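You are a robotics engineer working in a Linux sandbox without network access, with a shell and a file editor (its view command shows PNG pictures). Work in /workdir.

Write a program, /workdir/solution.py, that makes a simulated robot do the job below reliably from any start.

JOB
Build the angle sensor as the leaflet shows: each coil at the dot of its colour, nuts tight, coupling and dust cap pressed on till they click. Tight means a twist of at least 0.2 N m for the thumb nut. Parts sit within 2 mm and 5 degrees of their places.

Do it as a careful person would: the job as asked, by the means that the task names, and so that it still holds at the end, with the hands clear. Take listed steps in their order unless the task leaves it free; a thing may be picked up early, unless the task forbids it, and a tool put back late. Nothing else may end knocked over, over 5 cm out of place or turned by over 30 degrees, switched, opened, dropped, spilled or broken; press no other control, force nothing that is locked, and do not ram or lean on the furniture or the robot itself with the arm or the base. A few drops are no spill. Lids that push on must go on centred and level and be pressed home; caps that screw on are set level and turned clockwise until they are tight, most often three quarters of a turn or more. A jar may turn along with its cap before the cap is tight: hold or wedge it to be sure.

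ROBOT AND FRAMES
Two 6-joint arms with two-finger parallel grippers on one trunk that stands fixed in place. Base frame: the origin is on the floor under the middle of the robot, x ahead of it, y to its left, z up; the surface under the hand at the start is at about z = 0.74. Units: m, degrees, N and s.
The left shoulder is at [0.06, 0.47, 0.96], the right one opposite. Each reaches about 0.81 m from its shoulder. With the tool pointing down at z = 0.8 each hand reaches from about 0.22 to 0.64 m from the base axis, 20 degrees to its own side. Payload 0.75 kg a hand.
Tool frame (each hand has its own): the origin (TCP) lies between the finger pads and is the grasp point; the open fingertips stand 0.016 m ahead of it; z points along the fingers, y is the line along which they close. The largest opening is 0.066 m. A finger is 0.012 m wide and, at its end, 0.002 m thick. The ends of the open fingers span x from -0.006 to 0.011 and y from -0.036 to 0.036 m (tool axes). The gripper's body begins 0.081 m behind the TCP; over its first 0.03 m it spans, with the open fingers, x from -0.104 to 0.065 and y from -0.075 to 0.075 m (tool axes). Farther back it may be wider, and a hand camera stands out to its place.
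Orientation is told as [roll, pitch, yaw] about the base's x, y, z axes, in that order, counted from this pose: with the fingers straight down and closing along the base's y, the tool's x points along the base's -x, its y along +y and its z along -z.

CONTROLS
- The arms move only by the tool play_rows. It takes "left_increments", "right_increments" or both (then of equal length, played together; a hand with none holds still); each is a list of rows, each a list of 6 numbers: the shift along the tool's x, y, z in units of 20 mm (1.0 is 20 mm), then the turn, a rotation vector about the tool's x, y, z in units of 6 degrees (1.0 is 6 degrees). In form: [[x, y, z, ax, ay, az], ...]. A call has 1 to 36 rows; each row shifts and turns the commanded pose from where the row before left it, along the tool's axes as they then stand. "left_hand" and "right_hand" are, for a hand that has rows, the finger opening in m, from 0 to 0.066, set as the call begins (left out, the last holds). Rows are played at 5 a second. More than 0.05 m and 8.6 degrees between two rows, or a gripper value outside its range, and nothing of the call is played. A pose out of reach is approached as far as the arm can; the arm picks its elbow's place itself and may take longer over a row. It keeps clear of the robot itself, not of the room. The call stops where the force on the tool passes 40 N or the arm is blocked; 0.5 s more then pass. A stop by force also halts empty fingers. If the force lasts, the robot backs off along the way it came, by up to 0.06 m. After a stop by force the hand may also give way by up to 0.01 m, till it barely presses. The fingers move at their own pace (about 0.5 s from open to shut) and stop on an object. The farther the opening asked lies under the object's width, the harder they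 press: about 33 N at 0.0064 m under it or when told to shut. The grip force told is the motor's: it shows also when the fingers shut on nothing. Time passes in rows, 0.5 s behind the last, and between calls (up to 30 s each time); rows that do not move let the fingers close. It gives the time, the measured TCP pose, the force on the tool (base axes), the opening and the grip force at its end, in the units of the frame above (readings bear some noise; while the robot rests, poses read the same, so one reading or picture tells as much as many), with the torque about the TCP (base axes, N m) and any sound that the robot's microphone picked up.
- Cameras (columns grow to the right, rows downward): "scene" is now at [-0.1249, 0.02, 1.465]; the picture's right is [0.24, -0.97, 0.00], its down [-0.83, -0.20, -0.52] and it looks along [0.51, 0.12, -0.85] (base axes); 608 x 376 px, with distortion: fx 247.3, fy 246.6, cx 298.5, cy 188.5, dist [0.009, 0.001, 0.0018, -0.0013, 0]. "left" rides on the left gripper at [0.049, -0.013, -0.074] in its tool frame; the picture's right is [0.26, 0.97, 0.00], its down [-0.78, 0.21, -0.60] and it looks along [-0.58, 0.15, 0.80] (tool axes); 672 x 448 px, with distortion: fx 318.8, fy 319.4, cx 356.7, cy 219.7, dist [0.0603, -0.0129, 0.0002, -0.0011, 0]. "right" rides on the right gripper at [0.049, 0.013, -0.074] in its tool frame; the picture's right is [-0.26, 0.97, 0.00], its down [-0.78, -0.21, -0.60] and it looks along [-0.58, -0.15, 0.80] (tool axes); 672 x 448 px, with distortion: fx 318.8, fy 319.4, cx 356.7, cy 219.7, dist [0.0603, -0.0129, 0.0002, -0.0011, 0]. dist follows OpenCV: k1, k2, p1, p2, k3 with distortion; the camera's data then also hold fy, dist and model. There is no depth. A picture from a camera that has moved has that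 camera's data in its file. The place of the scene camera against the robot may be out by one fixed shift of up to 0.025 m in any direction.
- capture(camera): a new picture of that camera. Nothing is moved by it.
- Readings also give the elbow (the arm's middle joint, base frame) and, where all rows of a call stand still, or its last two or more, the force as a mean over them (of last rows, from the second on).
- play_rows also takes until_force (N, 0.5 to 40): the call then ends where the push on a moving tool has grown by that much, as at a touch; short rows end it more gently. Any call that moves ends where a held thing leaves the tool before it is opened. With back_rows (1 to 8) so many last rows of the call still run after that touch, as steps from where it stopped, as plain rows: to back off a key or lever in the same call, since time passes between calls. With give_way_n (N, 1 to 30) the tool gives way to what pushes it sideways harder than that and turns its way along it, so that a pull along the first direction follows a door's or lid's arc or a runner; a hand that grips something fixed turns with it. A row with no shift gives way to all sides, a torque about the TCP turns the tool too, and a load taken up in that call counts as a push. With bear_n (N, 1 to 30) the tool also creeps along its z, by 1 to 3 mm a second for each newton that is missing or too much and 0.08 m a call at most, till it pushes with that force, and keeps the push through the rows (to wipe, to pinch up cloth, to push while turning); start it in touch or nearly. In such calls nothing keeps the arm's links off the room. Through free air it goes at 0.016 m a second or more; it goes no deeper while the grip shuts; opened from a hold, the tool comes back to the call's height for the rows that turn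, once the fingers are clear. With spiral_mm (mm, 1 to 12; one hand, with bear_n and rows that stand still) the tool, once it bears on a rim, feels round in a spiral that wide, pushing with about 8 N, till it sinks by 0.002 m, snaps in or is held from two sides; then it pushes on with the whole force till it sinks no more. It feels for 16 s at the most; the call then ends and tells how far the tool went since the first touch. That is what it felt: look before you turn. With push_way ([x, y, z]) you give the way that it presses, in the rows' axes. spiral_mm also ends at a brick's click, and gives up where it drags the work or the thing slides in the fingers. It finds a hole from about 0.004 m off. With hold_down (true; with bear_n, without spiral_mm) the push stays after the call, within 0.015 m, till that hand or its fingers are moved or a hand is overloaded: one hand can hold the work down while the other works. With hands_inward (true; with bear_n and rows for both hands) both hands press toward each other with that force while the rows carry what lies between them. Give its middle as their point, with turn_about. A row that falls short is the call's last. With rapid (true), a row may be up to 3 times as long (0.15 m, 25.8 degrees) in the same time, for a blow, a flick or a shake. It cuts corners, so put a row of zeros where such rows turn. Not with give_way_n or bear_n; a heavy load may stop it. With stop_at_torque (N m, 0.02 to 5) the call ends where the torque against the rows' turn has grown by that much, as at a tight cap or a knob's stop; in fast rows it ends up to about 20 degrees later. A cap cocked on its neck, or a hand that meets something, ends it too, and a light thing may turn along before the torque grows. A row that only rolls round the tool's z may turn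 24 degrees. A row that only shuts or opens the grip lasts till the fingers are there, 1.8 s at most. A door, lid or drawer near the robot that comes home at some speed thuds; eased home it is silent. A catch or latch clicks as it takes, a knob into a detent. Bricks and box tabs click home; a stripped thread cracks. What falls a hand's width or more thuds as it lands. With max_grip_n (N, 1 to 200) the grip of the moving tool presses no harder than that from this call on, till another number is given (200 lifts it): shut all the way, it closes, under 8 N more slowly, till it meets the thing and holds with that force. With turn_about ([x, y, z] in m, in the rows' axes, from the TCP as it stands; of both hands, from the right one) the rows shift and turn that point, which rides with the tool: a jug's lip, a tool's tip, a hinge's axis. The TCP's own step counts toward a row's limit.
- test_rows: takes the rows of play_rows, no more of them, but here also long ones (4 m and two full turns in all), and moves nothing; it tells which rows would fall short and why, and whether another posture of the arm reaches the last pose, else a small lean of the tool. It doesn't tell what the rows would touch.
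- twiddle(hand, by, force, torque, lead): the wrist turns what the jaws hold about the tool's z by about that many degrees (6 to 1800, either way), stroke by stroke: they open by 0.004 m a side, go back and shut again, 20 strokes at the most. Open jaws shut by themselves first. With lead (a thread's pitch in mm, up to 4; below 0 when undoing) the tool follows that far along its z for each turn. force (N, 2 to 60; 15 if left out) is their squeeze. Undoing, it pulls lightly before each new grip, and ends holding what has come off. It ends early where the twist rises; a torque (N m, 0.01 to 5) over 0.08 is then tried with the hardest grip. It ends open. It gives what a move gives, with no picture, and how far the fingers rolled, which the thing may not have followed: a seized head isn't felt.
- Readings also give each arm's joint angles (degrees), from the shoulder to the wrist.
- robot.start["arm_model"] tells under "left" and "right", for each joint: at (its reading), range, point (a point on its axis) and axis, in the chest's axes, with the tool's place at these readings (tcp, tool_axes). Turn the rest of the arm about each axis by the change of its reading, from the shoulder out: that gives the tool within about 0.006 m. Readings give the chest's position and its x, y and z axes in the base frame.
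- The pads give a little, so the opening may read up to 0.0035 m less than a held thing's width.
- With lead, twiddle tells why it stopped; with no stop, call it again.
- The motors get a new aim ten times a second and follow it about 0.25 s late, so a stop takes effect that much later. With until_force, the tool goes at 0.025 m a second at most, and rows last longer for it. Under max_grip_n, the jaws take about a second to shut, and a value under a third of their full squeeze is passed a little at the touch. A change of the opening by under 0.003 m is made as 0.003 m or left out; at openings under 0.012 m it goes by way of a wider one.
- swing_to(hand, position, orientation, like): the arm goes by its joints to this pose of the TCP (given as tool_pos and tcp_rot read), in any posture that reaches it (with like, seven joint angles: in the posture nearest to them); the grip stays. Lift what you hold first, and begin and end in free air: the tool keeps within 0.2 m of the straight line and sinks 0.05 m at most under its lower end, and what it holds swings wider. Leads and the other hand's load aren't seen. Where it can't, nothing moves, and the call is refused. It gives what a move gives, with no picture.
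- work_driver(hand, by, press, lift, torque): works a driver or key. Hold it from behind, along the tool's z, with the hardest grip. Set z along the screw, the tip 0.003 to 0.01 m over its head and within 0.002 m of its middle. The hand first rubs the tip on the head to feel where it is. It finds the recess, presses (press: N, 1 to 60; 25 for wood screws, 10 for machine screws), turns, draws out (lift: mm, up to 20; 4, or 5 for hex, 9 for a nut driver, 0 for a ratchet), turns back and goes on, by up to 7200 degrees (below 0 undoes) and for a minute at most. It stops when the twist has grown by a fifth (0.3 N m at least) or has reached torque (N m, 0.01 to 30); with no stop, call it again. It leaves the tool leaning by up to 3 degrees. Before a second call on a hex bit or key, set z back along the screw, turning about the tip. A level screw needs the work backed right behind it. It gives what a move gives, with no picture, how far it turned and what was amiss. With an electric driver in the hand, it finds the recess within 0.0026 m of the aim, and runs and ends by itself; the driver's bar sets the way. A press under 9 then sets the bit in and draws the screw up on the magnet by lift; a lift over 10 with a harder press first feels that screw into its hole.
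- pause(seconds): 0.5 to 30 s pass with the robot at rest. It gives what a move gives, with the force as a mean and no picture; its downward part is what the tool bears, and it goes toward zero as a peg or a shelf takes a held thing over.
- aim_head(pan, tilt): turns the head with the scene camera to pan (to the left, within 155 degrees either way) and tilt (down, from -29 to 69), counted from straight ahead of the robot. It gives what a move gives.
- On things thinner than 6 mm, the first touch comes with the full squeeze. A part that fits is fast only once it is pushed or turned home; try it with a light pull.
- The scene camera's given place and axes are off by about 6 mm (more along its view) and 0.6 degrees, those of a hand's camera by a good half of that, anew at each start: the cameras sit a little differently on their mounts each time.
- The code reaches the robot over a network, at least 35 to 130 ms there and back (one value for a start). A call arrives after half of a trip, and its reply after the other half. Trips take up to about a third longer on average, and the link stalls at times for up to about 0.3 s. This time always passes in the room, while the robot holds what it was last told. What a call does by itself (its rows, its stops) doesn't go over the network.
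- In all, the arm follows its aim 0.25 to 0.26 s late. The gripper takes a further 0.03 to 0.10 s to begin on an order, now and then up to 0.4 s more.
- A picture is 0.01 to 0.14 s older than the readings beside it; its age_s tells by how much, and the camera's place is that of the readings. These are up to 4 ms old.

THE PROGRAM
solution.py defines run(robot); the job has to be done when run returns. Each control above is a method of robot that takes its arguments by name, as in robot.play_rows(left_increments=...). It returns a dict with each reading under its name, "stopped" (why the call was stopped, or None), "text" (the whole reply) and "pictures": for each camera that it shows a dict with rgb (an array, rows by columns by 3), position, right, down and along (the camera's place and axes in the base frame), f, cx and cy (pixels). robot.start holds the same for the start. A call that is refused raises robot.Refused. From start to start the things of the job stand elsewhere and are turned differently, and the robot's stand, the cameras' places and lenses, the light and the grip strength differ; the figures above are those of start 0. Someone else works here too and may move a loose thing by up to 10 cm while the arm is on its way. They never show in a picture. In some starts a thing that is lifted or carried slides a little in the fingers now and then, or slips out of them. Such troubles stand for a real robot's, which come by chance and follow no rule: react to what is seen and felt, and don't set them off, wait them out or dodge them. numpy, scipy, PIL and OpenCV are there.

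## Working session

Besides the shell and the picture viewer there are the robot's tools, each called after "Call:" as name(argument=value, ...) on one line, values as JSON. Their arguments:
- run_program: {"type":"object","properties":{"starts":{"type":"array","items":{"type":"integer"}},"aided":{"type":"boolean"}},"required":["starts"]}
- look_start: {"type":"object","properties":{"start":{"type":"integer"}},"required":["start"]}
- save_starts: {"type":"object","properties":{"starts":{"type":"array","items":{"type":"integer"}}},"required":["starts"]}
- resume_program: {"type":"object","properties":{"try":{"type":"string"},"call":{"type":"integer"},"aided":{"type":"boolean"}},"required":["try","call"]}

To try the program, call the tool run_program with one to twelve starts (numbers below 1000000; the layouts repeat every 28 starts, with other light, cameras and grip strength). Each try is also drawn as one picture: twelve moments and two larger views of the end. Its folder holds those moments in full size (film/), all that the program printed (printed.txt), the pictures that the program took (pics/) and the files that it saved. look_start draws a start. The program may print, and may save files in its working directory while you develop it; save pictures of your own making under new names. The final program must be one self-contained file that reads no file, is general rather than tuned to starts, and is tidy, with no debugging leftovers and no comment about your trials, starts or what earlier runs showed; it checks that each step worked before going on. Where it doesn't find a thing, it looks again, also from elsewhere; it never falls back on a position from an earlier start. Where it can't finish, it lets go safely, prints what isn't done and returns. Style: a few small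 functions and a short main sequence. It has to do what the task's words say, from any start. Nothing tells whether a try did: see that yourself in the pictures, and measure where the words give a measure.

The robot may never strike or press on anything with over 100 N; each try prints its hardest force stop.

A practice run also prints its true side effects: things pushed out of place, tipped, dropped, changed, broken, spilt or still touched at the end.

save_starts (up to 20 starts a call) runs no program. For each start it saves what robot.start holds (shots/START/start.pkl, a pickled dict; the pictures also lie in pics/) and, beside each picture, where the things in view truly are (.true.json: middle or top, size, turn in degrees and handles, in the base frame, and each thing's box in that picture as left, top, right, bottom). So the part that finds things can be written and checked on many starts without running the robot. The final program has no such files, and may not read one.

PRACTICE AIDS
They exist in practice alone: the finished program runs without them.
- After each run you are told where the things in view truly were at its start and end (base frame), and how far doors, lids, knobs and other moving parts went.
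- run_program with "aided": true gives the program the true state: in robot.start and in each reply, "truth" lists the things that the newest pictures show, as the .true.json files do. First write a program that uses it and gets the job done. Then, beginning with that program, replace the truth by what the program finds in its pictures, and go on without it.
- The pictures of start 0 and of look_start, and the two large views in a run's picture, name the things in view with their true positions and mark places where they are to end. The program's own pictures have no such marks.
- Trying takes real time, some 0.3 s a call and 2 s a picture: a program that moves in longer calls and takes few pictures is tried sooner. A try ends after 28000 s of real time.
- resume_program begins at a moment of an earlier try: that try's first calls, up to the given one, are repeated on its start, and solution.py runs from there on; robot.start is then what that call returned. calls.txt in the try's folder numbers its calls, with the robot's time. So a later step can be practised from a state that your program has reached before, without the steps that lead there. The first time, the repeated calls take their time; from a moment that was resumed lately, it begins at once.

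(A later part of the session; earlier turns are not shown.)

```bash
cd /workdir && sed -n 1000,1440p solution.py
```

```text
        heading, out, z, tilt, swerve = (g.ravel() for g in grid)
        heading, out = heading * arm.side + bench.chance.uniform(-5, 5) * DEG, out + bench.chance.uniform(-0.02, 0.02)
        places = shoulder(arm.side) * [1, 1, 0] + np.c_[out * np.cos(heading), out * np.sin(heading), z]
        tools = stack(places, tool_axes(heading + swerve, tilt))
        tools = tools[(arm.room(tools) > 2 * DEG) & (places[:, 0] > 0.22) & (places[:, 1] * arm.side < 0.1)]
        tools = tools[bench.clearance(tools, gripper_points(arm.side, OPEN)[::5]) > 0.04]
        options += [(arm, tool) for tool in tools]
        covers += well_seen(arm, tools, points)
    covers, eyes = np.array(covers, float), np.array([(tool @ arm.mount)[:3, 3] for arm, tool in options])
    wanted, chosen = np.array(wanted, float), []
    while (covers @ wanted).max() > min(4, len(points) / 2):
        best = np.argmax(covers @ wanted)
        chosen.append(options[best])
        wanted = np.maximum(wanted - covers[best], 0)
        covers[np.linalg.norm(eyes - eyes[best], axis=1) < 0.05] = 0
    return sorted(chosen, key=lambda o: (o[0].side, heading_to(o[0], o[1][:3, 3]) * o[0].side))


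def survey(bench, points, wanted):
    """Pictures from the hand cameras that show the points."""
    views = []
    for arm, tool in survey_poses(bench, points, wanted):
        bench.make_way(arm)
        bench.travel(arm, tool, opening=OPEN)
        views.append(arm.look())
    return views


def hull(mask):
    outline = cv2.convexHull(cv2.findNonZero(mask.astype(np.uint8)))
    return cv2.fillConvexPoly(np.zeros(mask.shape, np.uint8), outline, 1) > 0


def work_top(bench, head_view):
    """The cells of the chart that belong to this table and do not lie under what stands at its back."""
    mat = head_view.colours(CHART.points(TABLE)) == MAT
    _, labels = cv2.connectedComponents(opened(mat, 0.015).astype(np.uint8))
    near = labels[on_fixture(bench, CHART.points(TABLE), 0.1) & (labels > 0)]
    top = hull(labels == np.bincount(near).argmax())
    top |= np.roll(top, -12, 0) & (CHART.xy[..., 0] < 0.24)
    x, y = np.moveaxis(CHART.xy, -1, 0)
    return top & (bench.relief < 0.84) & (x > PLATFORM_EDGE) & (x < 0.8) & (abs(y) < 0.62)


# ---------------------------------------------------------------- finding the parts

SURE, FAIR, LIKELY = 0.7, 0.55, 0.33


def colour_shares(views, z):
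    """For each colour class, the share of the pictures that show a cell of the chart in it at this height."""
    points = CHART.points(z)
    votes = np.zeros((BLUE + 1,) + points.shape[:2], np.float32)
    for view in views:
        rays = points - view.camera[:3, 3]
        near = np.nonzero(np.einsum("ijk,ijk->ij", rays, rays) < 2.4 * rays[..., 2] ** 2)
        colours = view.colours(points[near])
        votes[(colours,) + near] += (colours >= 0) * unit(rays[near])[:, 2] ** 2
    return votes / np.maximum(votes.sum(0), 1e-6)


def patches(shares, kind, allowed):
    """Places where a patch of the kind's colour and size stands out from what is round it, the clearest first."""
    span = int((kind.patch + 0.01) / CHART.pitch) + 1
    radius = np.hypot(*np.mgrid[-span:span + 1, -span:span + 1]) * CHART.pitch
    inner, outer = radius < kind.patch, (radius > kind.patch + 0.003) & (radius < kind.patch + 0.01)
    contrast = cv2.filter2D(shares[kind.paint[0][1]].sum(0), -1, inner / inner.sum() - 0.85 * outer / outer.sum())
    peaks = (contrast == cv2.dilate(contrast, disc(2 * kind.patch + 0.006))) & (contrast > 0.22) & allowed
    return CHART.xy[peaks][np.argsort(-contrast[peaks])]


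def paint_match(views, paint, places):
    """For each of a stack of poses, how well the pictures' colours agree with those of the dabs."""
    shares = []
    for points, colours in paint:
        world = points @ np.swapaxes(places[:, :3, :3], 1, 2) + places[:, None, :3, 3]
        seen = np.array([view.colours(world) for view in views])
        shares.append((np.isin(seen, colours).sum((0, 2)) + 0.5) / ((seen >= 0).sum((0, 2)) + 1))
    return np.mean(shares, 0)


def resting_poses(views, kind, xy, floor):
    """The ways in which a part may rest on a surface at this height with its patch at xy, where its colours fit."""
    if kind.keyed:
        flat = np.array([pose(np.r_[xy, floor + 0.006], rot_z(a)) for a in np.arange(0, 360, 5) * DEG])
        match = paint_match(views, kind.paint, flat)
        best = flat[np.argmax(match + np.roll(match, 1) + np.roll(match, -1))]
        return [best @ pose([0, 0, z], rot_z(a * DEG)) for a in (0, -6, 6) for z in (0.003, -0.005)]
    patch = np.array([0, 0, kind.paint[0][0][0, 2]])
    ways = [(0, 0, patch[2] + 0.002)] + [(180, 0, kind.height - patch[2])] * (not kind.long and not kind.flips)
    ways += [(90, heading, kind.lying) for heading in range(0, 180 if kind.flips else 360, 20)]
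    ways += [(19, heading, patch[2] + 0.003) for heading in range(0, 360, 72) if kind.height < 0.03]
    poses = np.array([pose(np.r_[xy, floor + z], rot_z(heading * DEG) @ rot_y(tilt * DEG)) @ pose(-patch) for tilt, heading, z in ways])
    match = paint_match(views, kind.paint, poses)
    return poses[match > match.max() - 0.3]


def best_views(views, point, radius, count=3):
    """The pictures that show most of what lies round the point, from near and from above."""
    rim = point + np.array([polar(radius, a) + (0,) for a in range(0, 360, 45)] + [(0, 0, 0.02)])
    rays = np.array([view.camera[:3, 3] for view in views]) - point
    shown = np.array([view.shows(view.pixels(rim)).mean() for view in views])
    merit = shown ** 3 * rays[:, 2] / (rays ** 2).sum(1)
    return [views[k] for k in np.argsort(-merit)[:count] if merit[k] > 0.35 * merit.max() and shown[k] > 0.5]


def agreement(views, kind, place, others):
    """How well a part in this pose explains the pictures' edges and colours; a short part is likeliest upright.
    The shaft's stem mirrors the mat unless it lies."""
    edges = np.mean([fit_shape([view], kind.shape, place, spread_of(0.7, 0.5), others, (2, 1.5)).score for view in views])
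    colours = min(1.0, paint_match(views, kind.paint, place[None])[0] / 0.6)
    if kind is SHAFT and abs(place[2, 2]) < 0.5:
        colours *= 0.5 + 0.7 * paint_match(views, STEM, place[None])[0]
    return edges * colours * (1 if kind.long or place[2, 2] > 0.8 or kind.flips and place[2, 2] < -0.8 else 0.8) / kind.clarity


def which_way_round(view, kind, place, others):
    """The pose, turned over if need be, so that its underside faces the camera only where the picture shows that."""
    facing = -unit(view.camera[:3, 3] - place[:3, 3]) @ place[:3, 2]
    if not kind.mouth or abs(facing) < 0.35:
        return place
    under, top = [place, place @ kind.turn_over][::1 if facing > 0 else -1]
    fits = [fit_shape([view], kind.shape, way, spread_of(1, 4, lever=way[:3, 3] - carry(way, kind.grip)), others) for way in (under, top)]
    mouth = fit_shape([view], kind.mouth, fits[0].pose, spread_of(0.4, 0.3), others, (2, 1.5))
    evidence = mouth.score + fits[0].score - fits[1].score
    if mouth.count < 12 or 0.05 < evidence < 0.27:
        return place
    return under if evidence > 0.05 else top


def recognise(views, kind, xy, floor, others):
    """The pose in which a part of this kind explains the pictures best near xy, and how well it does."""
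    views = best_views(views, np.r_[xy, floor + 0.01], kind.patch + 0.004)
    best, first = (0.0, None), 0.0
    for guess in resting_poses(views, kind, xy, floor) if views else ():
        spread = spread_of([5, 5, 4 if len(views) > 1 else 2], [7, 7, 10], lever=guess[:3, 3] - carry(guess, kind.shape.middle))
        start = search_shape(views[0], kind.shape, guess, spread, others, 8, 1, (9, 7, 5, 4, 3, 2) if kind.keyed else (4, 3, 2))
        first = max(first, start.score)
        if start.score < max(0.7 * first, 0.2):
            continue
        place = fit_shape(views, kind.shape, guess, spread, others, (4, 3, 2, 2), start.pose).pose
        score = agreement(views, kind, place, others)
        if score > best[0] and -0.005 < kind.shape.lowest(place) - floor < 0.016:
            best = score, place
        if best[0] > 0.78:
            break
    return best


def overlaps(part, bench):
    """Whether a part would take up the same room as the sensor or another part; the board may overhang one."""
    def inside(one, shape, place):
        within = shape.gap(carry(inv(place) @ one.pose, one.kind.paint[0][0])) < 1.5 * MM
        return within.mean() > (0.6 if shape is BOARD.shape else 0)
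    return any(inside(part, *thing) for thing in bench.things()) or any(inside(p, part.shape, part.pose) for p in bench.parts)


def missing(bench):
    """How many parts of each kind are neither fitted nor known to lie somewhere."""
    known = bench.fitted + [part.kind for part in bench.parts]
    return {kind: kind.count - known.count(kind) for kind in KINDS if kind.count > known.count(kind)}


def spot_parts(bench, views, allowed, floor):
    """What may be missing parts on a surface at this height, and how well each explains the pictures."""
    low, high, found = colour_shares(views, floor + 0.012), colour_shares(views, floor + 0.023), []
    for kind, count in missing(bench).items():
        for xy in patches(high if kind is SHAFT else low, kind, allowed)[:count + 14]:
            sure = [part for score, part in found if score > SURE]
            if sum(part.kind is kind for part in sure) >= count:
                break
            others = bench.things() + [(part.shape, part.pose) for part in sure]
            if all(shape.gap(carry(inv(place), [np.r_[xy, floor + 0.01]]))[0] > 0 for shape, place in others):
                score, place = recognise(views, kind, xy, floor, others)
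                if score < SURE:
                    score -= 0.12 * sum(other is kind and np.linalg.norm(xy - spot[:2]) < 0.02 for other, spot in bench.doubted)
                if score > LIKELY:
                    found.append((score, Part(kind, shifted(place, max(floor - MM - kind.shape.lowest(place), 0) * UP))))
    return found


def find_parts(bench, views):
    """Adds the missing parts that the pictures show to the bench; a doubtful one only when no surface has a better one."""
    def adopt(least):
        for score, part in sorted(found, key=lambda f: -f[0]):
            if score > least and part.kind in missing(bench) and not overlaps(part, bench):
                bench.parts.append(part)

    found = []
    for allowed, floor in floors(bench)[:2 if bench.bare is None else 3]:
        found += spot_parts(bench, views, allowed, floor) if missing(bench) else []
        adopt(FAIR)
    adopt(LIKELY)


def find_on_rods(bench, views, kind):
    """Adds the board or the plate to the bench if it has come down over the shaft."""
    finds = [recognise(views, kind, bench.base[:2, 3], BASE_TOP + height, bench.things()) for height in (0.038, 0.05)]
    score, place = max(finds, key=lambda find: find[0])
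    if score > LIKELY:
        bench.parts.append(Part(kind, place))


def chart_mat(bench, views):
    """Where the mat shows and where something dark does; the table ends with the mat."""
    shares = colour_shares(views, TABLE + 0.002)
    seen = shares.sum(0) > 0.5
    bench.mat, bench.dark = np.where(seen, shares[MAT] > 0.25, bench.mat), np.where(seen, shares[DARK] > 0.4, bench.dark)
    if bench.bare is None:
        bench.top = hull(opened(bench.mat & grown(bench.top, 0.015), 0.015)) & (bench.relief < 0.84)


def chart_table(bench):
    """Heights of the mat, of the dark holders on it and of what stands behind them; and where the mat is bare."""
    under = np.any([footprint(part, 0.005 if part.kind.keyed else 0.002) for part in bench.parts] + [bench.mat & False], 0)
    holders = opened(~bench.mat & bench.dark & ~under, 0.007)
    bench.relief = np.maximum(skyline(bench, ~bench.mat & ~grown(holders | under, 0.004), 0.06), TABLE + 0.008 * holders)
    bench.relief[on_fixture(bench, CHART.points(TABLE), 0.002)] = BASE_TOP - 0.008
    bench.relief[CHART.xy[..., 0] < PLATFORM_EDGE] = PLATFORM_TOP
    bench.bare = (bench.relief == TABLE) & (bench.mat | under & ~grown(holders, 0.01))
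    for part in bench.parts:
        if part.kind.keyed and part.pose[2, 3] > TABLE + 3 * MM:
            bench.bare &= ~footprint(part, 0.008)


def floors(bench):
    """The surfaces on which a part may lie: their cells and heights."""
    points = CHART.points(TABLE)
    fixture, deck = on_fixture(bench, points), np.linalg.norm(CHART.xy - bench.base[:2, 3], axis=-1) < 0.069
    deck_height = 0.052 if PLATE in bench.fitted else 0.04 if BOARD in bench.fitted else 0.0
    return [(bench.top & ~fixture, TABLE), (fixture & ~deck, BASE_TOP - 0.008), (deck, BASE_TOP + deck_height)]


def search(bench, around=None, radius=0.13):
    """Looks for the missing parts, round a point or all over the table; more often where the mat is covered."""
    cells = CHART.cells(WORK_AREA)
    keep = bench.top[cells]
    if around is not None:
        keep &= np.linalg.norm(WORK_AREA[:, :2] - around[:2], axis=1) < radius
    views = survey(bench, WORK_AREA[keep], (1 + (around is not None) + grown(~bench.mat, 0.015)[cells])[keep].clip(1, 2))
    chart_mat(bench, views)
    for part in list(bench.parts):
        showing = best_views(views, part.middle, part.kind.patch + 0.004)
        near = around is None or np.linalg.norm(part.middle[:2] - around[:2]) < radius
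        if near and showing and paint_match(showing, part.kind.paint, part.pose[None])[0] < 0.3:
            bench.parts.remove(part)
    find_parts(bench, views)
    for kind in missing(bench):
        if kind.keyed and SHAFT in bench.fitted:
            find_on_rods(bench, views, kind)
    chart_table(bench)


def first_search(bench, head_view):
    bench.top = work_top(bench, head_view)
    bench.mat = head_view.colours(CHART.points(TABLE)) == MAT
    bench.dark = np.zeros_like(bench.mat)
    search(bench)


# ---------------------------------------------------------------- choosing grasps

TILTS = np.r_[-165:-60:15, -60:60:5, 60:181:15] * DEG
HEADINGS = np.arange(0, 360, 7.5) * DEG
SLACK, LIFT = 4 * MM, 0.05
REGRASP, AWKWARD = 2.5, 12.0
ANCHORS = [(0.28, 0), (0.38, 0)] + [(x, way * y) for way in (1, -1) for x, y in ((0.33, 0.14), (0.33, 0.33), (0.47, 0.25))]
Move = namedtuple("Move", "part arm hold place")


def backed(tools, distance):
    """The tool drawn back half along its fingers and half upward."""
    out = np.array(tools)
    out[..., :3, 3] += distance * unit(UP - out[..., :3, 2])
    return out


def lifted(tools, height):
    out = np.array(tools)
    out[..., 2, 3] += height
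    return out


@functools.cache
def holds(kind):
    """Tool poses in the part's frame, by tilt and heading, and which of them keep the hand off the rest of the part."""
    tilt, heading = (g.ravel() for g in np.meshgrid(TILTS, HEADINGS, indexing="ij"))
    axes = tool_axes(heading, tilt)
    slant, from_below = np.arctan(np.tan(tilt)), np.outer(abs(tilt) > 91 * DEG, 2.5 * MM * UP)
    lean = np.clip(slant / (40 * DEG), -1, 1) * (abs(slant) < 61 * DEG) * (not kind.long)
    pinch = np.c_[4 + 2 * lean, 0 * lean, 12.8 - 0.5 * abs(lean)] * MM
    tools = stack(kind.grip - from_below - (axes @ pinch[..., None])[..., 0], axes).reshape(len(TILTS), -1, 4, 4)
    cloud = gripper_points(1, kind.width + 2 * SLACK)
    return tools, np.array([kind.shape.gap(carry(tool, cloud)).min() > MM for tool in tools[:, 0]])


def gap_cost(gap):
    return np.exp(np.minimum((2 - gap / MM) / 1.5, 6))


def reach_costs(arm, tools, lift, weight):
    """How awkward tool poses are for the joints, and how far they lean."""
    costs = np.full(tools.shape[:-2], np.inf)
    steep = tools[..., 2, 2] < -0.49
    if steep.any():
        some = tools[steep]
        room = np.min([arm.room(way) for way in (lifted(some, -2 * MM), backed(some, 0.05), lifted(some, lift))], 0)
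        lean, strain = 1 + some[:, 2, 2], 1.5 * np.exp(-abs(room) / (2.5 * DEG)) + 5 * (room < 0)
        strain += sum(2.5 * (abs(joints_for(arm.side, some) - snag).max(-1) < 15 * DEG) for snag in arm.snags)
        costs[steep] = np.where(room > -DEG, strain + weight * lean * (1 + 3 * lean), np.inf)
    return costs


def gape(kind):
    """The opening with which the hand looks at a part before it takes it; a large one would be hidden by the fingers."""
    return OPEN if kind.keyed or kind.long else kind.width + 2 * SLACK


def crowding(bench, arm, part, tools, lift):
    """How near the open hand comes to other things in these poses, on its way there and lifted from there."""
    near, wide = (gripper_points(arm.side, opening) for opening in (part.kind.width + 2 * SLACK, gape(part.kind)))
    ways = [(tools, near), (backed(tools, 0.02), near[::2]), (backed(tools, 0.05), wide[::3]),
            (lifted(tools, lift / 2), near[::3]), (lifted(tools, lift), near[::5])]
    return gap_cost(np.min([bench.clearance(way, cloud, [part], 0.01) for way, cloud in ways], 0))


def hand_costs(bench, arm, part, tools, lift):
    costs = reach_costs(arm, tools, lift, 2)
    good = np.isfinite(costs)
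    if good.any():
        costs[good] += crowding(bench, arm, part, tools[good], lift)
    return costs


class Station:
    """A pose in which a part is taken up or put down, and what each hold of each arm costs there.
    At first only the table is allowed for. The hand must be able to swing round the part by arc."""

    def __init__(self, bench, part, place, lift=LIFT, weight=2, arc=0.0):
        options, free = holds(part.kind)
        self.part, self.place, self.lift, self.arc, self.tools = part, place, lift, arc, place @ options
        self.reach = np.array([reach_costs(arm, self.tools, lift, weight) for arm in bench.arms])
        self.reach[:, ~free] = np.inf
        good = np.isfinite(self.reach).any(0)
        cloud = gripper_points(1, part.kind.width + 2 * SLACK)
        self.costs, self.checked = self.reach.copy(), [False, False]
        self.costs[:, good] += gap_cost((self.tools[good, 2, :3] @ cloud.T).min(1, initial=1) + self.tools[good, 2, 3] - TABLE)
        self.sum_up()

    def check(self, bench, index):
        good = self.costs[index] < AWKWARD
        if good.any():
            self.costs[index][good] = self.reach[index][good] + crowding(bench, bench.arms[index], self.part, self.tools[good], self.lift)
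        self.checked[index] = True
        self.sum_up()

    def sum_up(self):
        """A round part can be put down with any heading, so that only the tilt of a hold counts for it."""
        costs = maximum_filter1d(np.where(self.costs < AWKWARD, self.costs, 1e3), 1 + int(self.arc / HEADINGS[1]), mode="wrap")
        costs = costs + 0.3 * (TILTS < 0)[:, None]
        self.summary = (costs if self.part.kind.keyed else costs.min(2, keepdims=True)).astype(np.float32)


def hardship(bench, part, place):
    """What the easiest hold costs that takes the part up from this pose."""
    station = Station(bench, part, place)
    for index in range(len(bench.arms)):
        station.check(bench, index)
    return station.summary.min()


def shut_in(bench, part):
    """Whether the part lies where the finished sensor would leave the hands little room to take it."""
    if part.middle[0] < bench.base[0, 3]:
        return False
    later = copy.copy(bench)
    later.sensor = bench.sensor.joined(PLATE.shape, 40 * MM * UP).joined(SHAFT.shape, MM * UP)
    return hardship(later, part, part.pose) > 3


def stances(part):
    """The poses that the part may be taken to have."""
    over = part.pose @ part.kind.turn_over
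    return [place for place in [part.pose] + [over] * part.kind.flips if place[2, 2] > -0.5 or not part.kind.flips]


def elbow_room(bench, part):
    """For each cell of the chart, how far the mat round it is bare but for this part."""
    free = bench.bare & bench.top
    for other in bench.parts:
        if other is not part:
            free &= ~footprint(other, 0.004)
    return cv2.distanceTransform(free.astype(np.uint8), cv2.DIST_L2, 5) * CHART.pitch


def free_spots(bench, part):
    """Places on the bare mat with room for the part and the fingers."""
    room, plenty = elbow_room(bench, part), part.shape.size + (0.009 if part.kind.keyed else 0.025)
    spots = []
    for anchor in ANCHORS:
        merit = np.minimum(room, plenty) - 0.12 * np.linalg.norm(CHART.xy - anchor, axis=-1)
        cell = np.unravel_index(np.where(room > part.shape.size + 0.004, merit, -1).argmax(), room.shape)
        if room[cell] > part.shape.size + 0.004 and all(np.linalg.norm(CHART.xy[cell] - spot) > 0.03 for spot in spots):
            spots.append(CHART.xy[cell])
    return spots


def rests(bench, part, lying):
    """Poses in which the part can be set down on the mat: upright, and if asked for on its side where it cannot roll off."""
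    kind, yaws = part.kind, np.arange(0, 360, 30) * DEG
    ways = [pose(axes=rot_z(yaw)) for yaw in (yaws if kind.keyed else yaws[:1])]
    if lying and not kind.keyed:
        ways += [pose(kind.lying * UP, rot_z(yaw) @ rot_y(np.pi / 2)) @ pose(-kind.shape.middle) for yaw in yaws]
    places, track = [shifted(way, np.r_[spot, TABLE]) for spot in free_spots(bench, part) for way in ways], [(0, 0.06, 0), (0, -0.06, 0)]
    return [place for place in places if place[2, 2] > 0.5 or bench.top[CHART.cells(carry(place, track))].all()]


def easiest_route(bench, goal, starts, between, regrasp):
    """The cost of the easiest way from any start to the goal, and its first move."""
    stations = [goal] + starts + between
    while True:
        costs = np.array([station.summary.ravel() for station in stations])
        links = np.array([(costs + row).min(1) for row in costs]) + regrasp
        links[1:1 + len(starts)] = 1e4
        total, onward = dijkstra(links, indices=0, return_predecessors=True)
        path = [1 + np.argmin(total[1:1 + len(starts)])]
        if total[path[0]] > 500:
            return np.inf, None
        while path[-1]:
            path.append(onward[path[-1]])
        legs = [(stations[a], stations[b], np.unravel_index((costs[a] + costs[b]).argmin(), goal.summary.shape))
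                for a, b in zip(path, path[1:])]
        unchecked = [(station, way[0]) for a, b, way in legs for station in (a, b) if not station.checked[way[0]]]
        if not unchecked:
            break
        unchecked[0][0].check(bench, unchecked[0][1])
    start, end, (arm, tilt, heading) = legs[0]
    if not start.part.kind.keyed:
        heading = start.costs[arm, tilt].argmin()
    return total[path[0]] - regrasp, (start, arm, inv(start.place) @ start.tools[tilt, heading], None if end is goal else end.place)
```

```bash
cd /workdir && sed -n 1440,1860p solution.py
```

```text
def plan(bench, parts, goal, regrasp):
    """The next move that brings one of these parts nearer the goal; its place is None if it leads to the goal."""
    starts = [Station(bench, part, place, bench.headroom(part.pose)) for part in parts for place in stances(part)]
    cost, first = easiest_route(bench, goal, starts, [], regrasp)
    if cost > regrasp + 1:
        lying = any(start.place[2, 2] < 0.7 for start in starts)
        between = [Station(bench, parts[0], place) for place in rests(bench, parts[0], lying)]
        cost, first = easiest_route(bench, goal, starts, between, regrasp)
    if first is None:
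        return None
    start, arm, hold, place = first
    start.part.pose = start.place
    return Move(start.part, bench.arms[arm], hold, place)


def turns_about(bench, grip, place, lift):
    """The place turned about the part's axis in even steps, and what it costs to bring the held part to each."""
    yaws = np.arange(0, 360, 360 if grip.part.kind.keyed else 4) * DEG
    places = np.array([place @ pose(axes=rot_z(yaw)) for yaw in yaws])
    return places, hand_costs(bench, grip.arm, grip.part, places @ grip.hold, lift)


def pressing_pose(bench, arm, part, point, openings, weight=5, headings=HEADINGS):
    """The cost of the squarest way to set the fingertips on a point, the tool's pose and the spot that touches.
    The hand has the first opening there and the second when it is drawn back."""
    tilt, heading = (g.ravel() for g in np.meshgrid(np.arange(-50, 51, 5) * DEG, headings))
    axes, tips = tool_axes(heading, tilt), (np.outer(np.sign(tilt), [5, 0, 0]) + [4, 0, 15.6]) * MM
    tools = stack(point - (axes @ tips[..., None])[..., 0], axes)
    costs = reach_costs(arm, tools, 0.03, weight) + 0.05 * np.linalg.norm(axes - arm.tool[:3, :3], axis=(1, 2))
    good = np.isfinite(costs)
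    if good.any():
        near, wide = (gripper_points(arm.side, opening) for opening in openings)
        ways = [(tools[good], near), (lifted(tools[good], 0.01), near[::2]), (backed(tools[good], 0.05), wide[::3])]
        costs[good] += gap_cost(np.min([bench.clearance(way, cloud, [part], 0.01) for way, cloud in ways], 0) - MM)
    best = costs.argmin()
    if headings is HEADINGS and costs[best] > 1.5:
        return pressing_pose(bench, arm, part, point, openings, weight, heading[best] + np.arange(-6, 6.1, 1.5) * DEG)
    return costs[best], tools[best], tips[best]


def drag_steps(bench, arm, part, tool, tip, step):
    """The tool's poses, for as long as there is room, as its tip draws the part on step by step and it swings to keep clear."""
    room = elbow_room(bench, part)
    rim = np.array([polar(part.kind.patch, a) + (0,) for a in range(0, 360, 10)])
    for middle in part.middle + np.outer(range(1, 19), step):
        axes = np.array([rot_z(swerve * DEG) @ tool[:3, :3] @ rot_y(tilt * DEG)
                         for swerve in (0, -3, 3, -6, 6) for tilt in (0, -2, 2)])
        tools = stack(carry(tool, tip) + step - axes @ tip, axes)
        costs = reach_costs(arm, tools, 0.03, 0.5) + gap_cost(bench.clearance(tools, gripper_points(arm.side, 0.0), [part], 0.01))
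        if costs.min() > 4 or room[CHART.cells(middle)] < part.kind.patch / 2 or bench.gap(middle + rim, [part], 0.01) < 3 * MM:
            return
        tool = tools[costs.argmin()]
        yield tool


def drag_way(bench, arm, part, tool, tip):
    """The tool's poses that best drag the part over the mat by its tip, and how hard the part is to take from there."""
    ways = [(None, np.inf)]
    for heading in range(0, 360, 12):
        step = np.r_[polar(4 * MM, heading), 0]
        tools = list(drag_steps(bench, arm, part, tool, tip, step))
        ways += [(tools[:count], hardship(bench, part, shifted(part.pose, count * step)) + 0.01 * count)
                 for count in (4, 8, 12, 17) if count < len(tools)]
    return min(ways, key=lambda way: way[1])


# ---------------------------------------------------------------- taking parts up and setting them down

class Grip:
    """A part in a hand; hold is the tool's pose in the part's frame."""

    def __init__(self, arm, part, hold):
        self.arm, self.part, self.hold = arm, part, hold

    @property
    def place(self):
        return self.arm.tool @ inv(self.hold)

    def on_tool(self, points):
        return carry(inv(self.hold), points)

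    def look(self, others=()):
        """Sees how the part truly sits; it swivels most easily about the line between the fingers."""
        view = self.arm.look()
        tool, kind = view.camera @ inv(self.arm.mount), self.part.kind
        guess = tool @ inv(self.hold)
        pivot = carry(guess, kind.grip)
        spread = spread_of([2, 0.6, 2], [1.5, 6, 2], tool[:3, :3], guess[:3, 3] - pivot)
        best = Fit(guess, 0.0, 0, None)
        for swivel in (0, 12, -12, 25, -25, 45, -45):
            start = pose(pivot, turn(tool[:3, 1] * swivel * DEG)) @ pose(-pivot) @ guess
            fit = search_shape(view, kind.shape, start, spread, others, reach=18, reaches=(8, 6, 4, 3, 2, 2, 1.5))
            best = fit if fit.score > best.score + 0.05 * (swivel != 0) else best
            if best.score > 0.6 * kind.clarity:
                break
        if best.score < 0.3:
            raise Mishap("the %s does not show between the fingers" % kind.name)
        self.hold, self.part.pose = inv(best.pose) @ tool, best.pose
        return view


def close_look(bench, view, part):
    """The pose of a loose part as a near picture shows it, or None if it is not there."""
    kind, others = part.kind, bench.things([part])
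    lever = part.pose[:3, 3] - part.middle
    fit = search_shape(view, kind.shape, part.pose, spread_of([3, 3, 2], [4, 4, 5], lever=lever), others, 16, 3, (6, 4, 3, 2, 2, 1.5))
    score, place = agreement([view], kind, fit.pose, others), fit.pose
    if score < SURE:
        floor = TABLE if not on_fixture(bench, part.middle) else kind.shape.lowest(part.pose)
        score, place = max((score + 0.05, place), recognise([view], kind, part.middle[:2], floor, others), key=lambda f: f[0])
    if score < 0.4 and fit.score < 0.62:
        return None
    place = which_way_round(view, kind, place, others)
    if place[2, 2] > np.cos(3 * DEG) and abs(place[2, 3] - TABLE) < 2.5 * MM:
        upright = pose(np.r_[place[:2, 3], TABLE], rot_z(yaw_of(place)))
        place = fit_shape([view], kind.shape, upright, spread_of([2, 2, 0.2], [0.3, 0.3, 3]), others, (4, 3, 2, 1.5)).pose
    return place


def look_again(bench, part):
    """Searches round the place where the part was wrongly thought to be."""
    bench.parts.remove(part)
    bench.doubted.append((part.kind, part.middle))
    search(bench, part.middle)


def approach(bench, move, opening):
    """Brings the hand near the part and looks at it; tells whether it lies as was thought."""
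    part, arm = move.part, move.arm
    bench.make_way(arm)
    bench.travel(arm, backed(part.pose @ move.hold, 0.05), opening=opening)
    place = close_look(bench, arm.look(), part)
    if place is None:
        look_again(bench, part)
        return False
    change = step_between(part.pose @ move.hold, place @ move.hold)
    part.pose = place
    return np.linalg.norm(change[:3]) < 5 * MM and np.linalg.norm(change[3:]) < 7 * DEG


def drag(arm, part, tip, way):
    """Hooks the shut fingertips into the part's bore and, if they sink in, draws it along this way of the tool."""
    tool, *way = (shifted(stop, part.middle + MM * UP - carry(way[0], tip)) for stop in way)
    arm.go(lifted(tool, 0.012))
    arm.settle(lifted(tool, 0.012), [tip], 1.2 * MM, 2 * MM)
    arm.follow([lifted(tool, 6 * MM), tool, arm.leaning(tool, 3 * MM)])
    if carry(arm.tool, tip)[2] < part.middle[2] + part.kind.height / 2:
        arm.follow([arm.leaning(stop, 3 * MM) for stop in way])
        part.pose = shifted(part.pose, (carry(arm.tool, tip) - part.middle) * [1, 1, 0])
    arm.goal = arm.joints
    arm.go(lifted(arm.tool, 0.04), 6 * MM)


def drag_out(bench, part):
    """Drags a bearing that is hard to take to where that is easier."""
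    for _ in range(2):
        flat = part in bench.parts and abs(part.pose[2, 2]) > 0.98 and not on_fixture(bench, part.middle)
        now = hardship(bench, part, stances(part)[0]) if flat else 0
        if now < 2.5:
            return
        poses = {arm: pressing_pose(bench, arm, part, part.middle + MM * UP, (0.0, 0.0), 0.5) for arm in bench.arms}
        arm = min(poses, key=lambda a: poses[a][0])
        cost, tool, tip = poses[arm]
        way, then = drag_way(bench, arm, part, tool, tip) if cost < np.clip(now, 6, AWKWARD) else (None, np.inf)
        if then > now - 0.7:
            return
        if approach(bench, Move(part, arm, inv(part.pose) @ tool, None), 0.0):
            drag(arm, part, tip, [tool, *way])


def mark_obstacle(bench, arm, clear_of):
    """Notes that something stands under the fingertips."""
    for way in (1, -1):
        tip = carry(arm.tool, [0.004, way * (arm.width / 2 + 0.002), 0.015])
        cells = (np.linalg.norm(CHART.xy - tip[:2], axis=-1) < 0.005) & ~footprint(clear_of, 0.001)
        bench.relief[cells] = np.maximum(bench.relief[cells], tip[2])


def close_on(bench, move):
    """Lowers the open fingers round the part and shuts them; a small round part is carried with a gentle grip."""
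    part, arm, kind = move.part, move.arm, move.part.kind
    tool, pinch = part.pose @ move.hold, carry(inv(move.hold), [kind.grip])

    def miss():
        return np.linalg.norm(carry(arm.tool, pinch) - carry(tool, pinch))

    arm.go(backed(tool, 0.02), opening=kind.width + 2 * SLACK, max_grip_n=FIRM)
    arm.settle(backed(tool, 0.02), pinch, 1.2 * MM, 2 * MM)
    blocked = arm.move(tool, 5 * MM) or miss() > 6.5 * MM
    if not blocked:
        arm.learn()
        arm.settle(tool, pinch, 1.2 * MM, 1.0 * MM, 3)
    if blocked or miss() > 3.5 * MM:
        mark_obstacle(bench, arm, part)
        raise Mishap("something is in the way of the fingers")
    arm.grip(0, max_grip_n=FIRM if kind.keyed or kind is SHAFT or on_fixture(bench, part.middle) else GENTLE)
    excess = arm.width + MM - kind.width
    if abs(excess) > 3 * MM:
        arm.grip(kind.width + 2 * SLACK)
        mark_obstacle(bench, arm, part)
        arm.go(backed(tool, 0.05))
        if excess < 0:
            look_again(bench, part)
        raise Mishap("the fingers did not close on the " + kind.name)
    held = inv(arm.tool) @ part.pose
    return Grip(arm, part, inv(shifted(held, carry(held, kind.grip) * [0, -1, 0])))


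def threaded(bench, grip):
    """Whether the rods pass through the holes of the held part."""
    off = carry(inv(bench.base) @ grip.place, ROD_HOLES) - ROD_HOLES
    return grip.part.kind.keyed and np.linalg.norm(off[:, :2], axis=1).max() < 4 * MM and off[:, 2].max() < 0.054


def level_out(grip):
    """Raises the low side of the held board or plate, which jams on a rod while it is cocked."""
    arm, place = grip.arm, grip.place
    arm.goal = arm.joints
    arm.move(pose(np.r_[place[:2, 3], carry(place, ROD_HOLES)[:, 2].max()], rot_z(yaw_of(place))) @ grip.hold, 2 * MM)


def take(bench, move):
    """Picks the part up and looks how it sits between the fingers; one that is on the rods or fast on the sensor is left there."""
    part, arm, astray = move.part, move.arm, on_fixture(bench, move.part.middle)
    grip = close_on(bench, move)
    bench.hold(grip)
    if astray and part.kind.keyed:
        level_out(grip)
    if threaded(bench, grip):
        grip.look(bench.things())
    elif astray and not part.kind.keyed and not arm.comes_free():
        release(bench)
    else:
        arm.go(lifted(arm.tool if astray else part.pose @ move.hold, bench.headroom(part.pose)))
        view = grip.look()
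        grip.hold = inv(which_way_round(view, part.kind, part.pose, ())) @ part.pose @ grip.hold
    return grip


def release(bench):
    """Opens the hand without disturbing what it holds, and backs off."""
    if bench.grip:
        arm, part, here = bench.grip.arm, bench.grip.part, bench.grip.arm.tool
        part.pose = bench.grip.place
        arm.relax()
        arm.grip(max(arm.width, part.kind.width) + 2 * SLACK)
        bench.grip = None
        bench.parts.append(part)
        arm.go(backed(here, 0.05))


def set_down(bench, grip, places):
    """Puts the held part on the mat, in the first of these poses that is easy, or else in the easiest."""
    arm, best = grip.arm, (AWKWARD, None)
    for place in places:
        turns, costs = turns_about(bench, grip, place, LIFT)
        best = min(best, (costs.min(), turns[costs.argmin()]), key=lambda option: option[0])
        if best[0] < 3:
            break
    place = best[1]
    if place is None:
        raise Mishap("there is no place to put the %s down" % grip.part.kind.name)
    bench.travel(arm, lifted(place @ grip.hold, LIFT))
    with contextlib.suppress(Mishap):
        grip.look()
    tool, middle = place @ grip.hold, grip.on_tool([grip.part.shape.middle])
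    arm.go(lifted(tool, 6 * MM))
    arm.settle(lifted(tool, 6 * MM), middle, 2 * MM, 1 * MM)
    arm.follow([lifted(tool, 3 * MM), tool, arm.leaning(tool, 1.5 * MM), arm.leaning(tool, 2.5 * MM)])
    release(bench)
    grip.part.pose = place


def haul_in(bench, part):
    """Pinches a lying part that no proper hold suits in whatever way it can be reached, and lays it on a free spot."""
    centre, wide = carry(part.pose, part.kind.paint[0][0].mean(0)) - 3 * MM * UP, min(part.kind.height + 0.018, OPEN)
    poses = {arm: pressing_pose(bench, arm, None, centre, (wide, wide), 0.5) for arm in bench.arms}
    arm = min(poses, key=lambda a: poses[a][0])
    cost, tool, tip = poses[arm]
    if cost < AWKWARD and approach(bench, Move(part, arm, inv(part.pose) @ tool, None), wide):
        arm.go(tool, 5 * MM)
        arm.settle(tool, [tip], 1.5 * MM, MM, 3)
        arm.grip(0, max_grip_n=FIRM if part.kind is SHAFT else GENTLE)
        bench.hold(Grip(arm, part, inv(part.pose) @ arm.tool))
        arm.go(lifted(tool, LIFT))
        set_down(bench, bench.grip, [place for place in rests(bench, part, True) if place[2, 2] < 0.5])


def choose(bench, kind, goal, regrasp):
    """The next move for a part of this kind: one that is astray on the sensor comes first, then one it would shut in."""
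    parts = [part for part in bench.parts if part.kind is kind]
    parts = [part for part in parts if on_fixture(bench, part.middle)] or parts
    for group in ([part for part in parts if len(parts) > 1 and shut_in(bench, part)], parts):
        move = group and plan(bench, group, goal(group[0]), regrasp)
        if move:
            return move
    return None


def fetch(bench, kind, goal):
    """Gets a part of this kind into a hand with a hold that suits the goal, regrasping on the mat as needed.
    A bearing that already sticks in its seat is not lifted, as the sensor would come along."""
    regrasp, searches = REGRASP, 0
    for part in [part for part in bench.parts if part.kind is kind is BEARING]:
        drag_out(bench, part)
    for _ in range(12):
        move = choose(bench, kind, goal, regrasp)
        if move is None:
            if searches == 2:
                break
            for part in [part for part in bench.parts if part.kind is kind]:
                bench.doubted.append((kind, part.middle))
                if abs(part.pose[2, 2]) < 0.5 and not on_fixture(bench, part.middle):
                    haul_in(bench, part)
            bench.parts = [part for part in bench.parts if part.kind is not kind]
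            search(bench)
            searches += 1
        elif approach(bench, move, gape(kind)):
            if kind is BEARING and np.linalg.norm(move.part.middle[:2] - bench.base[:2, 3]) < 3 * MM:
                return Grip(move.arm, move.part, move.hold)
            grip = take(bench, move)
            if move.place is None or not bench.grip or threaded(bench, grip):
                return grip
            set_down(bench, grip, itertools.chain([move.place], rests(bench, move.part, move.place[2, 2] < 0.7)))
            regrasp += 0.5
    bench.doubted.clear()
    raise Mishap("no %s was found that can be taken" % kind.name)


def recover(bench):
    """Gets the hands clear after a mishap; what is still held is put aside and what fell is looked for."""
    grip, spot = bench.grip, bench.grip and bench.grip.arm.tool[:3, 3]
    if grip and on_fixture(bench, spot) and (threaded(bench, grip) if grip.part.kind.keyed else not grip.arm.comes_free()):
        return release(bench)
    for arm in bench.arms:
        if arm.tool[2, 3] < BASE_TOP + 0.13:
            arm.relax()
            rising = [lifted(arm.tool, height) for height in np.arange(0.01, BASE_TOP + 0.14 - arm.tool[2, 3], 0.01)]
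            arm.glide([tool for tool in rising if arm.room(tool) > -2 * DEG] or [arm.tool])
    if grip and grip.arm.width > 0.3 * grip.part.kind.width:
        set_down(bench, grip, rests(bench, grip.part, True))
    elif grip:
        bench.grip = None
        search(bench, spot)


# ---------------------------------------------------------------- fitting parts to the sensor

GOLDEN_ANGLE = 137.5


class Seat:
    """A part's place in the sensor (mm). The part meets what guides it at gate above that place, and the
    fingers can take it down to short above it. begin gets it onto its guide and finish gets it home."""

    def __init__(self, kind, at, height, gate, begin, finish, short=0.0):
        self.kind, self.pose, self.gate, self.short = kind, pose(np.r_[at, height] * MM), gate * MM, short * MM
        self.begin, self.finish = begin, finish
        self.holes = ROD_HOLES if kind.keyed else np.zeros((1, 3))


def search_offset(count):
    """The next point of a widening spiral, along and across the line of sight; depth is seen less well."""
    return np.array(polar(0.6 * MM * np.sqrt(max(count - 2, 0)), GOLDEN_ANGLE * count)) * [1.5, 0.9]


def sensor_in(bench, view, others):
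    """The sensor's pose as this picture has it, which takes out what the calibration leaves.
    The bench follows where the sensor has plainly shifted on its fixture."""
    fit = fit_shape([view], bench.sensor, bench.base, spread_of(0.8, 0.15), others, reaches=(4, 3, 2, 1.5))
    if fit.score < 0.5:
        wider = search_shape(view, bench.sensor, bench.base, spread_of([1.5, 1.5, 1], 0.3), others, reach=12)
        fit = wider if wider.score > fit.score + 0.05 else fit
    if fit.score < 0.36 and fit.count > 250:
        turned = [search_shape(view, bench.sensor, bench.base @ pose(axes=rot_z(yaw * DEG)), spread_of([4, 4, 0.7], [0.3, 0.3, 3]),
                               others, 22, 3, (8, 6, 4, 3, 2, 2, 1.5)) for yaw in range(-16, 17, 4)]
        fit = max([fit] + [other for other in turned if other.score > fit.score + 0.12], key=lambda f: f.score)
    shift = step_between(bench.base, fit.pose) * [1, 1, 0, 0, 0, 1]
    if fit.score > 0.4 and fit.count > 250 and np.linalg.norm(shift * [1, 1, 0, 0, 0, 0.06]) > 1.7 * MM:
        bench.base = nudged(bench.base, 0.85 * shift)
    return fit.pose if fit.score > 0.3 else bench.base


def shaft_tip(bench):
    return carry(bench.shaft.pose, SHAFT.height * UP)


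def look_down(bench, arm, target, steepness):
    """A picture of a point on the sensor from well above it; steepness is the sine of the sight line's slope."""
    tools = viewpoints(bench, arm, target, (0.16, 0.2), margin=0.02)
    if len(tools):
        slopes = unit((tools @ arm.mount)[:, :3, 3] - target)[:, 2]
        bench.travel(arm, tools[np.argmin(abs(slopes - steepness))], opening=OPEN)
    return arm.look()


def sight_shaft(bench, arm):
    """Looks from above how the shaft leans in its one bearing."""
    view = look_down(bench, arm, bench.base[:3, 3] + 0.05 * UP, 1.0)
    base = sensor_in(bench, view, [(SHAFT.shape, bench.shaft.pose)])
    upright = base @ pose(MM * UP)
    leans = [(0, 0)] + [polar(lean * DEG, heading) for lean in (3.5, 6.5) for heading in range(0, 360, 30)]
    fits = [fit_shape([view], SHAFT.shape, upright, spread_of([0.7, 0.7, 1], [5, 5, 0.1]), [(bench.sensor, base)],
                      start=nudged(upright, np.r_[0, 0, 0, lean, 0])) for lean in leans]
    best = max(fits, key=lambda fit: fit.score)
    if best.score > 0.25:
        bench.shaft.pose = bench.base @ inv(base) @ best.pose


class Fitting:
    """A held part on its way into its seat."""

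    def __init__(self, bench, grip, seat):
        self.bench, self.grip, self.arm, self.seat = bench, grip, grip.arm, seat
        self.headroom = bench.headroom(bench.base @ seat.pose)
        turns, costs = turns_about(bench, grip, lifted(bench.base @ seat.pose, seat.short), self.headroom)
        if costs.min() > 2 * AWKWARD:
            raise Mishap("the %s sits too far askew in the fingers" % seat.kind.name)
        index, self.span = easy_span(costs) if seat.kind is NUT else (costs.argmin(), None)
```

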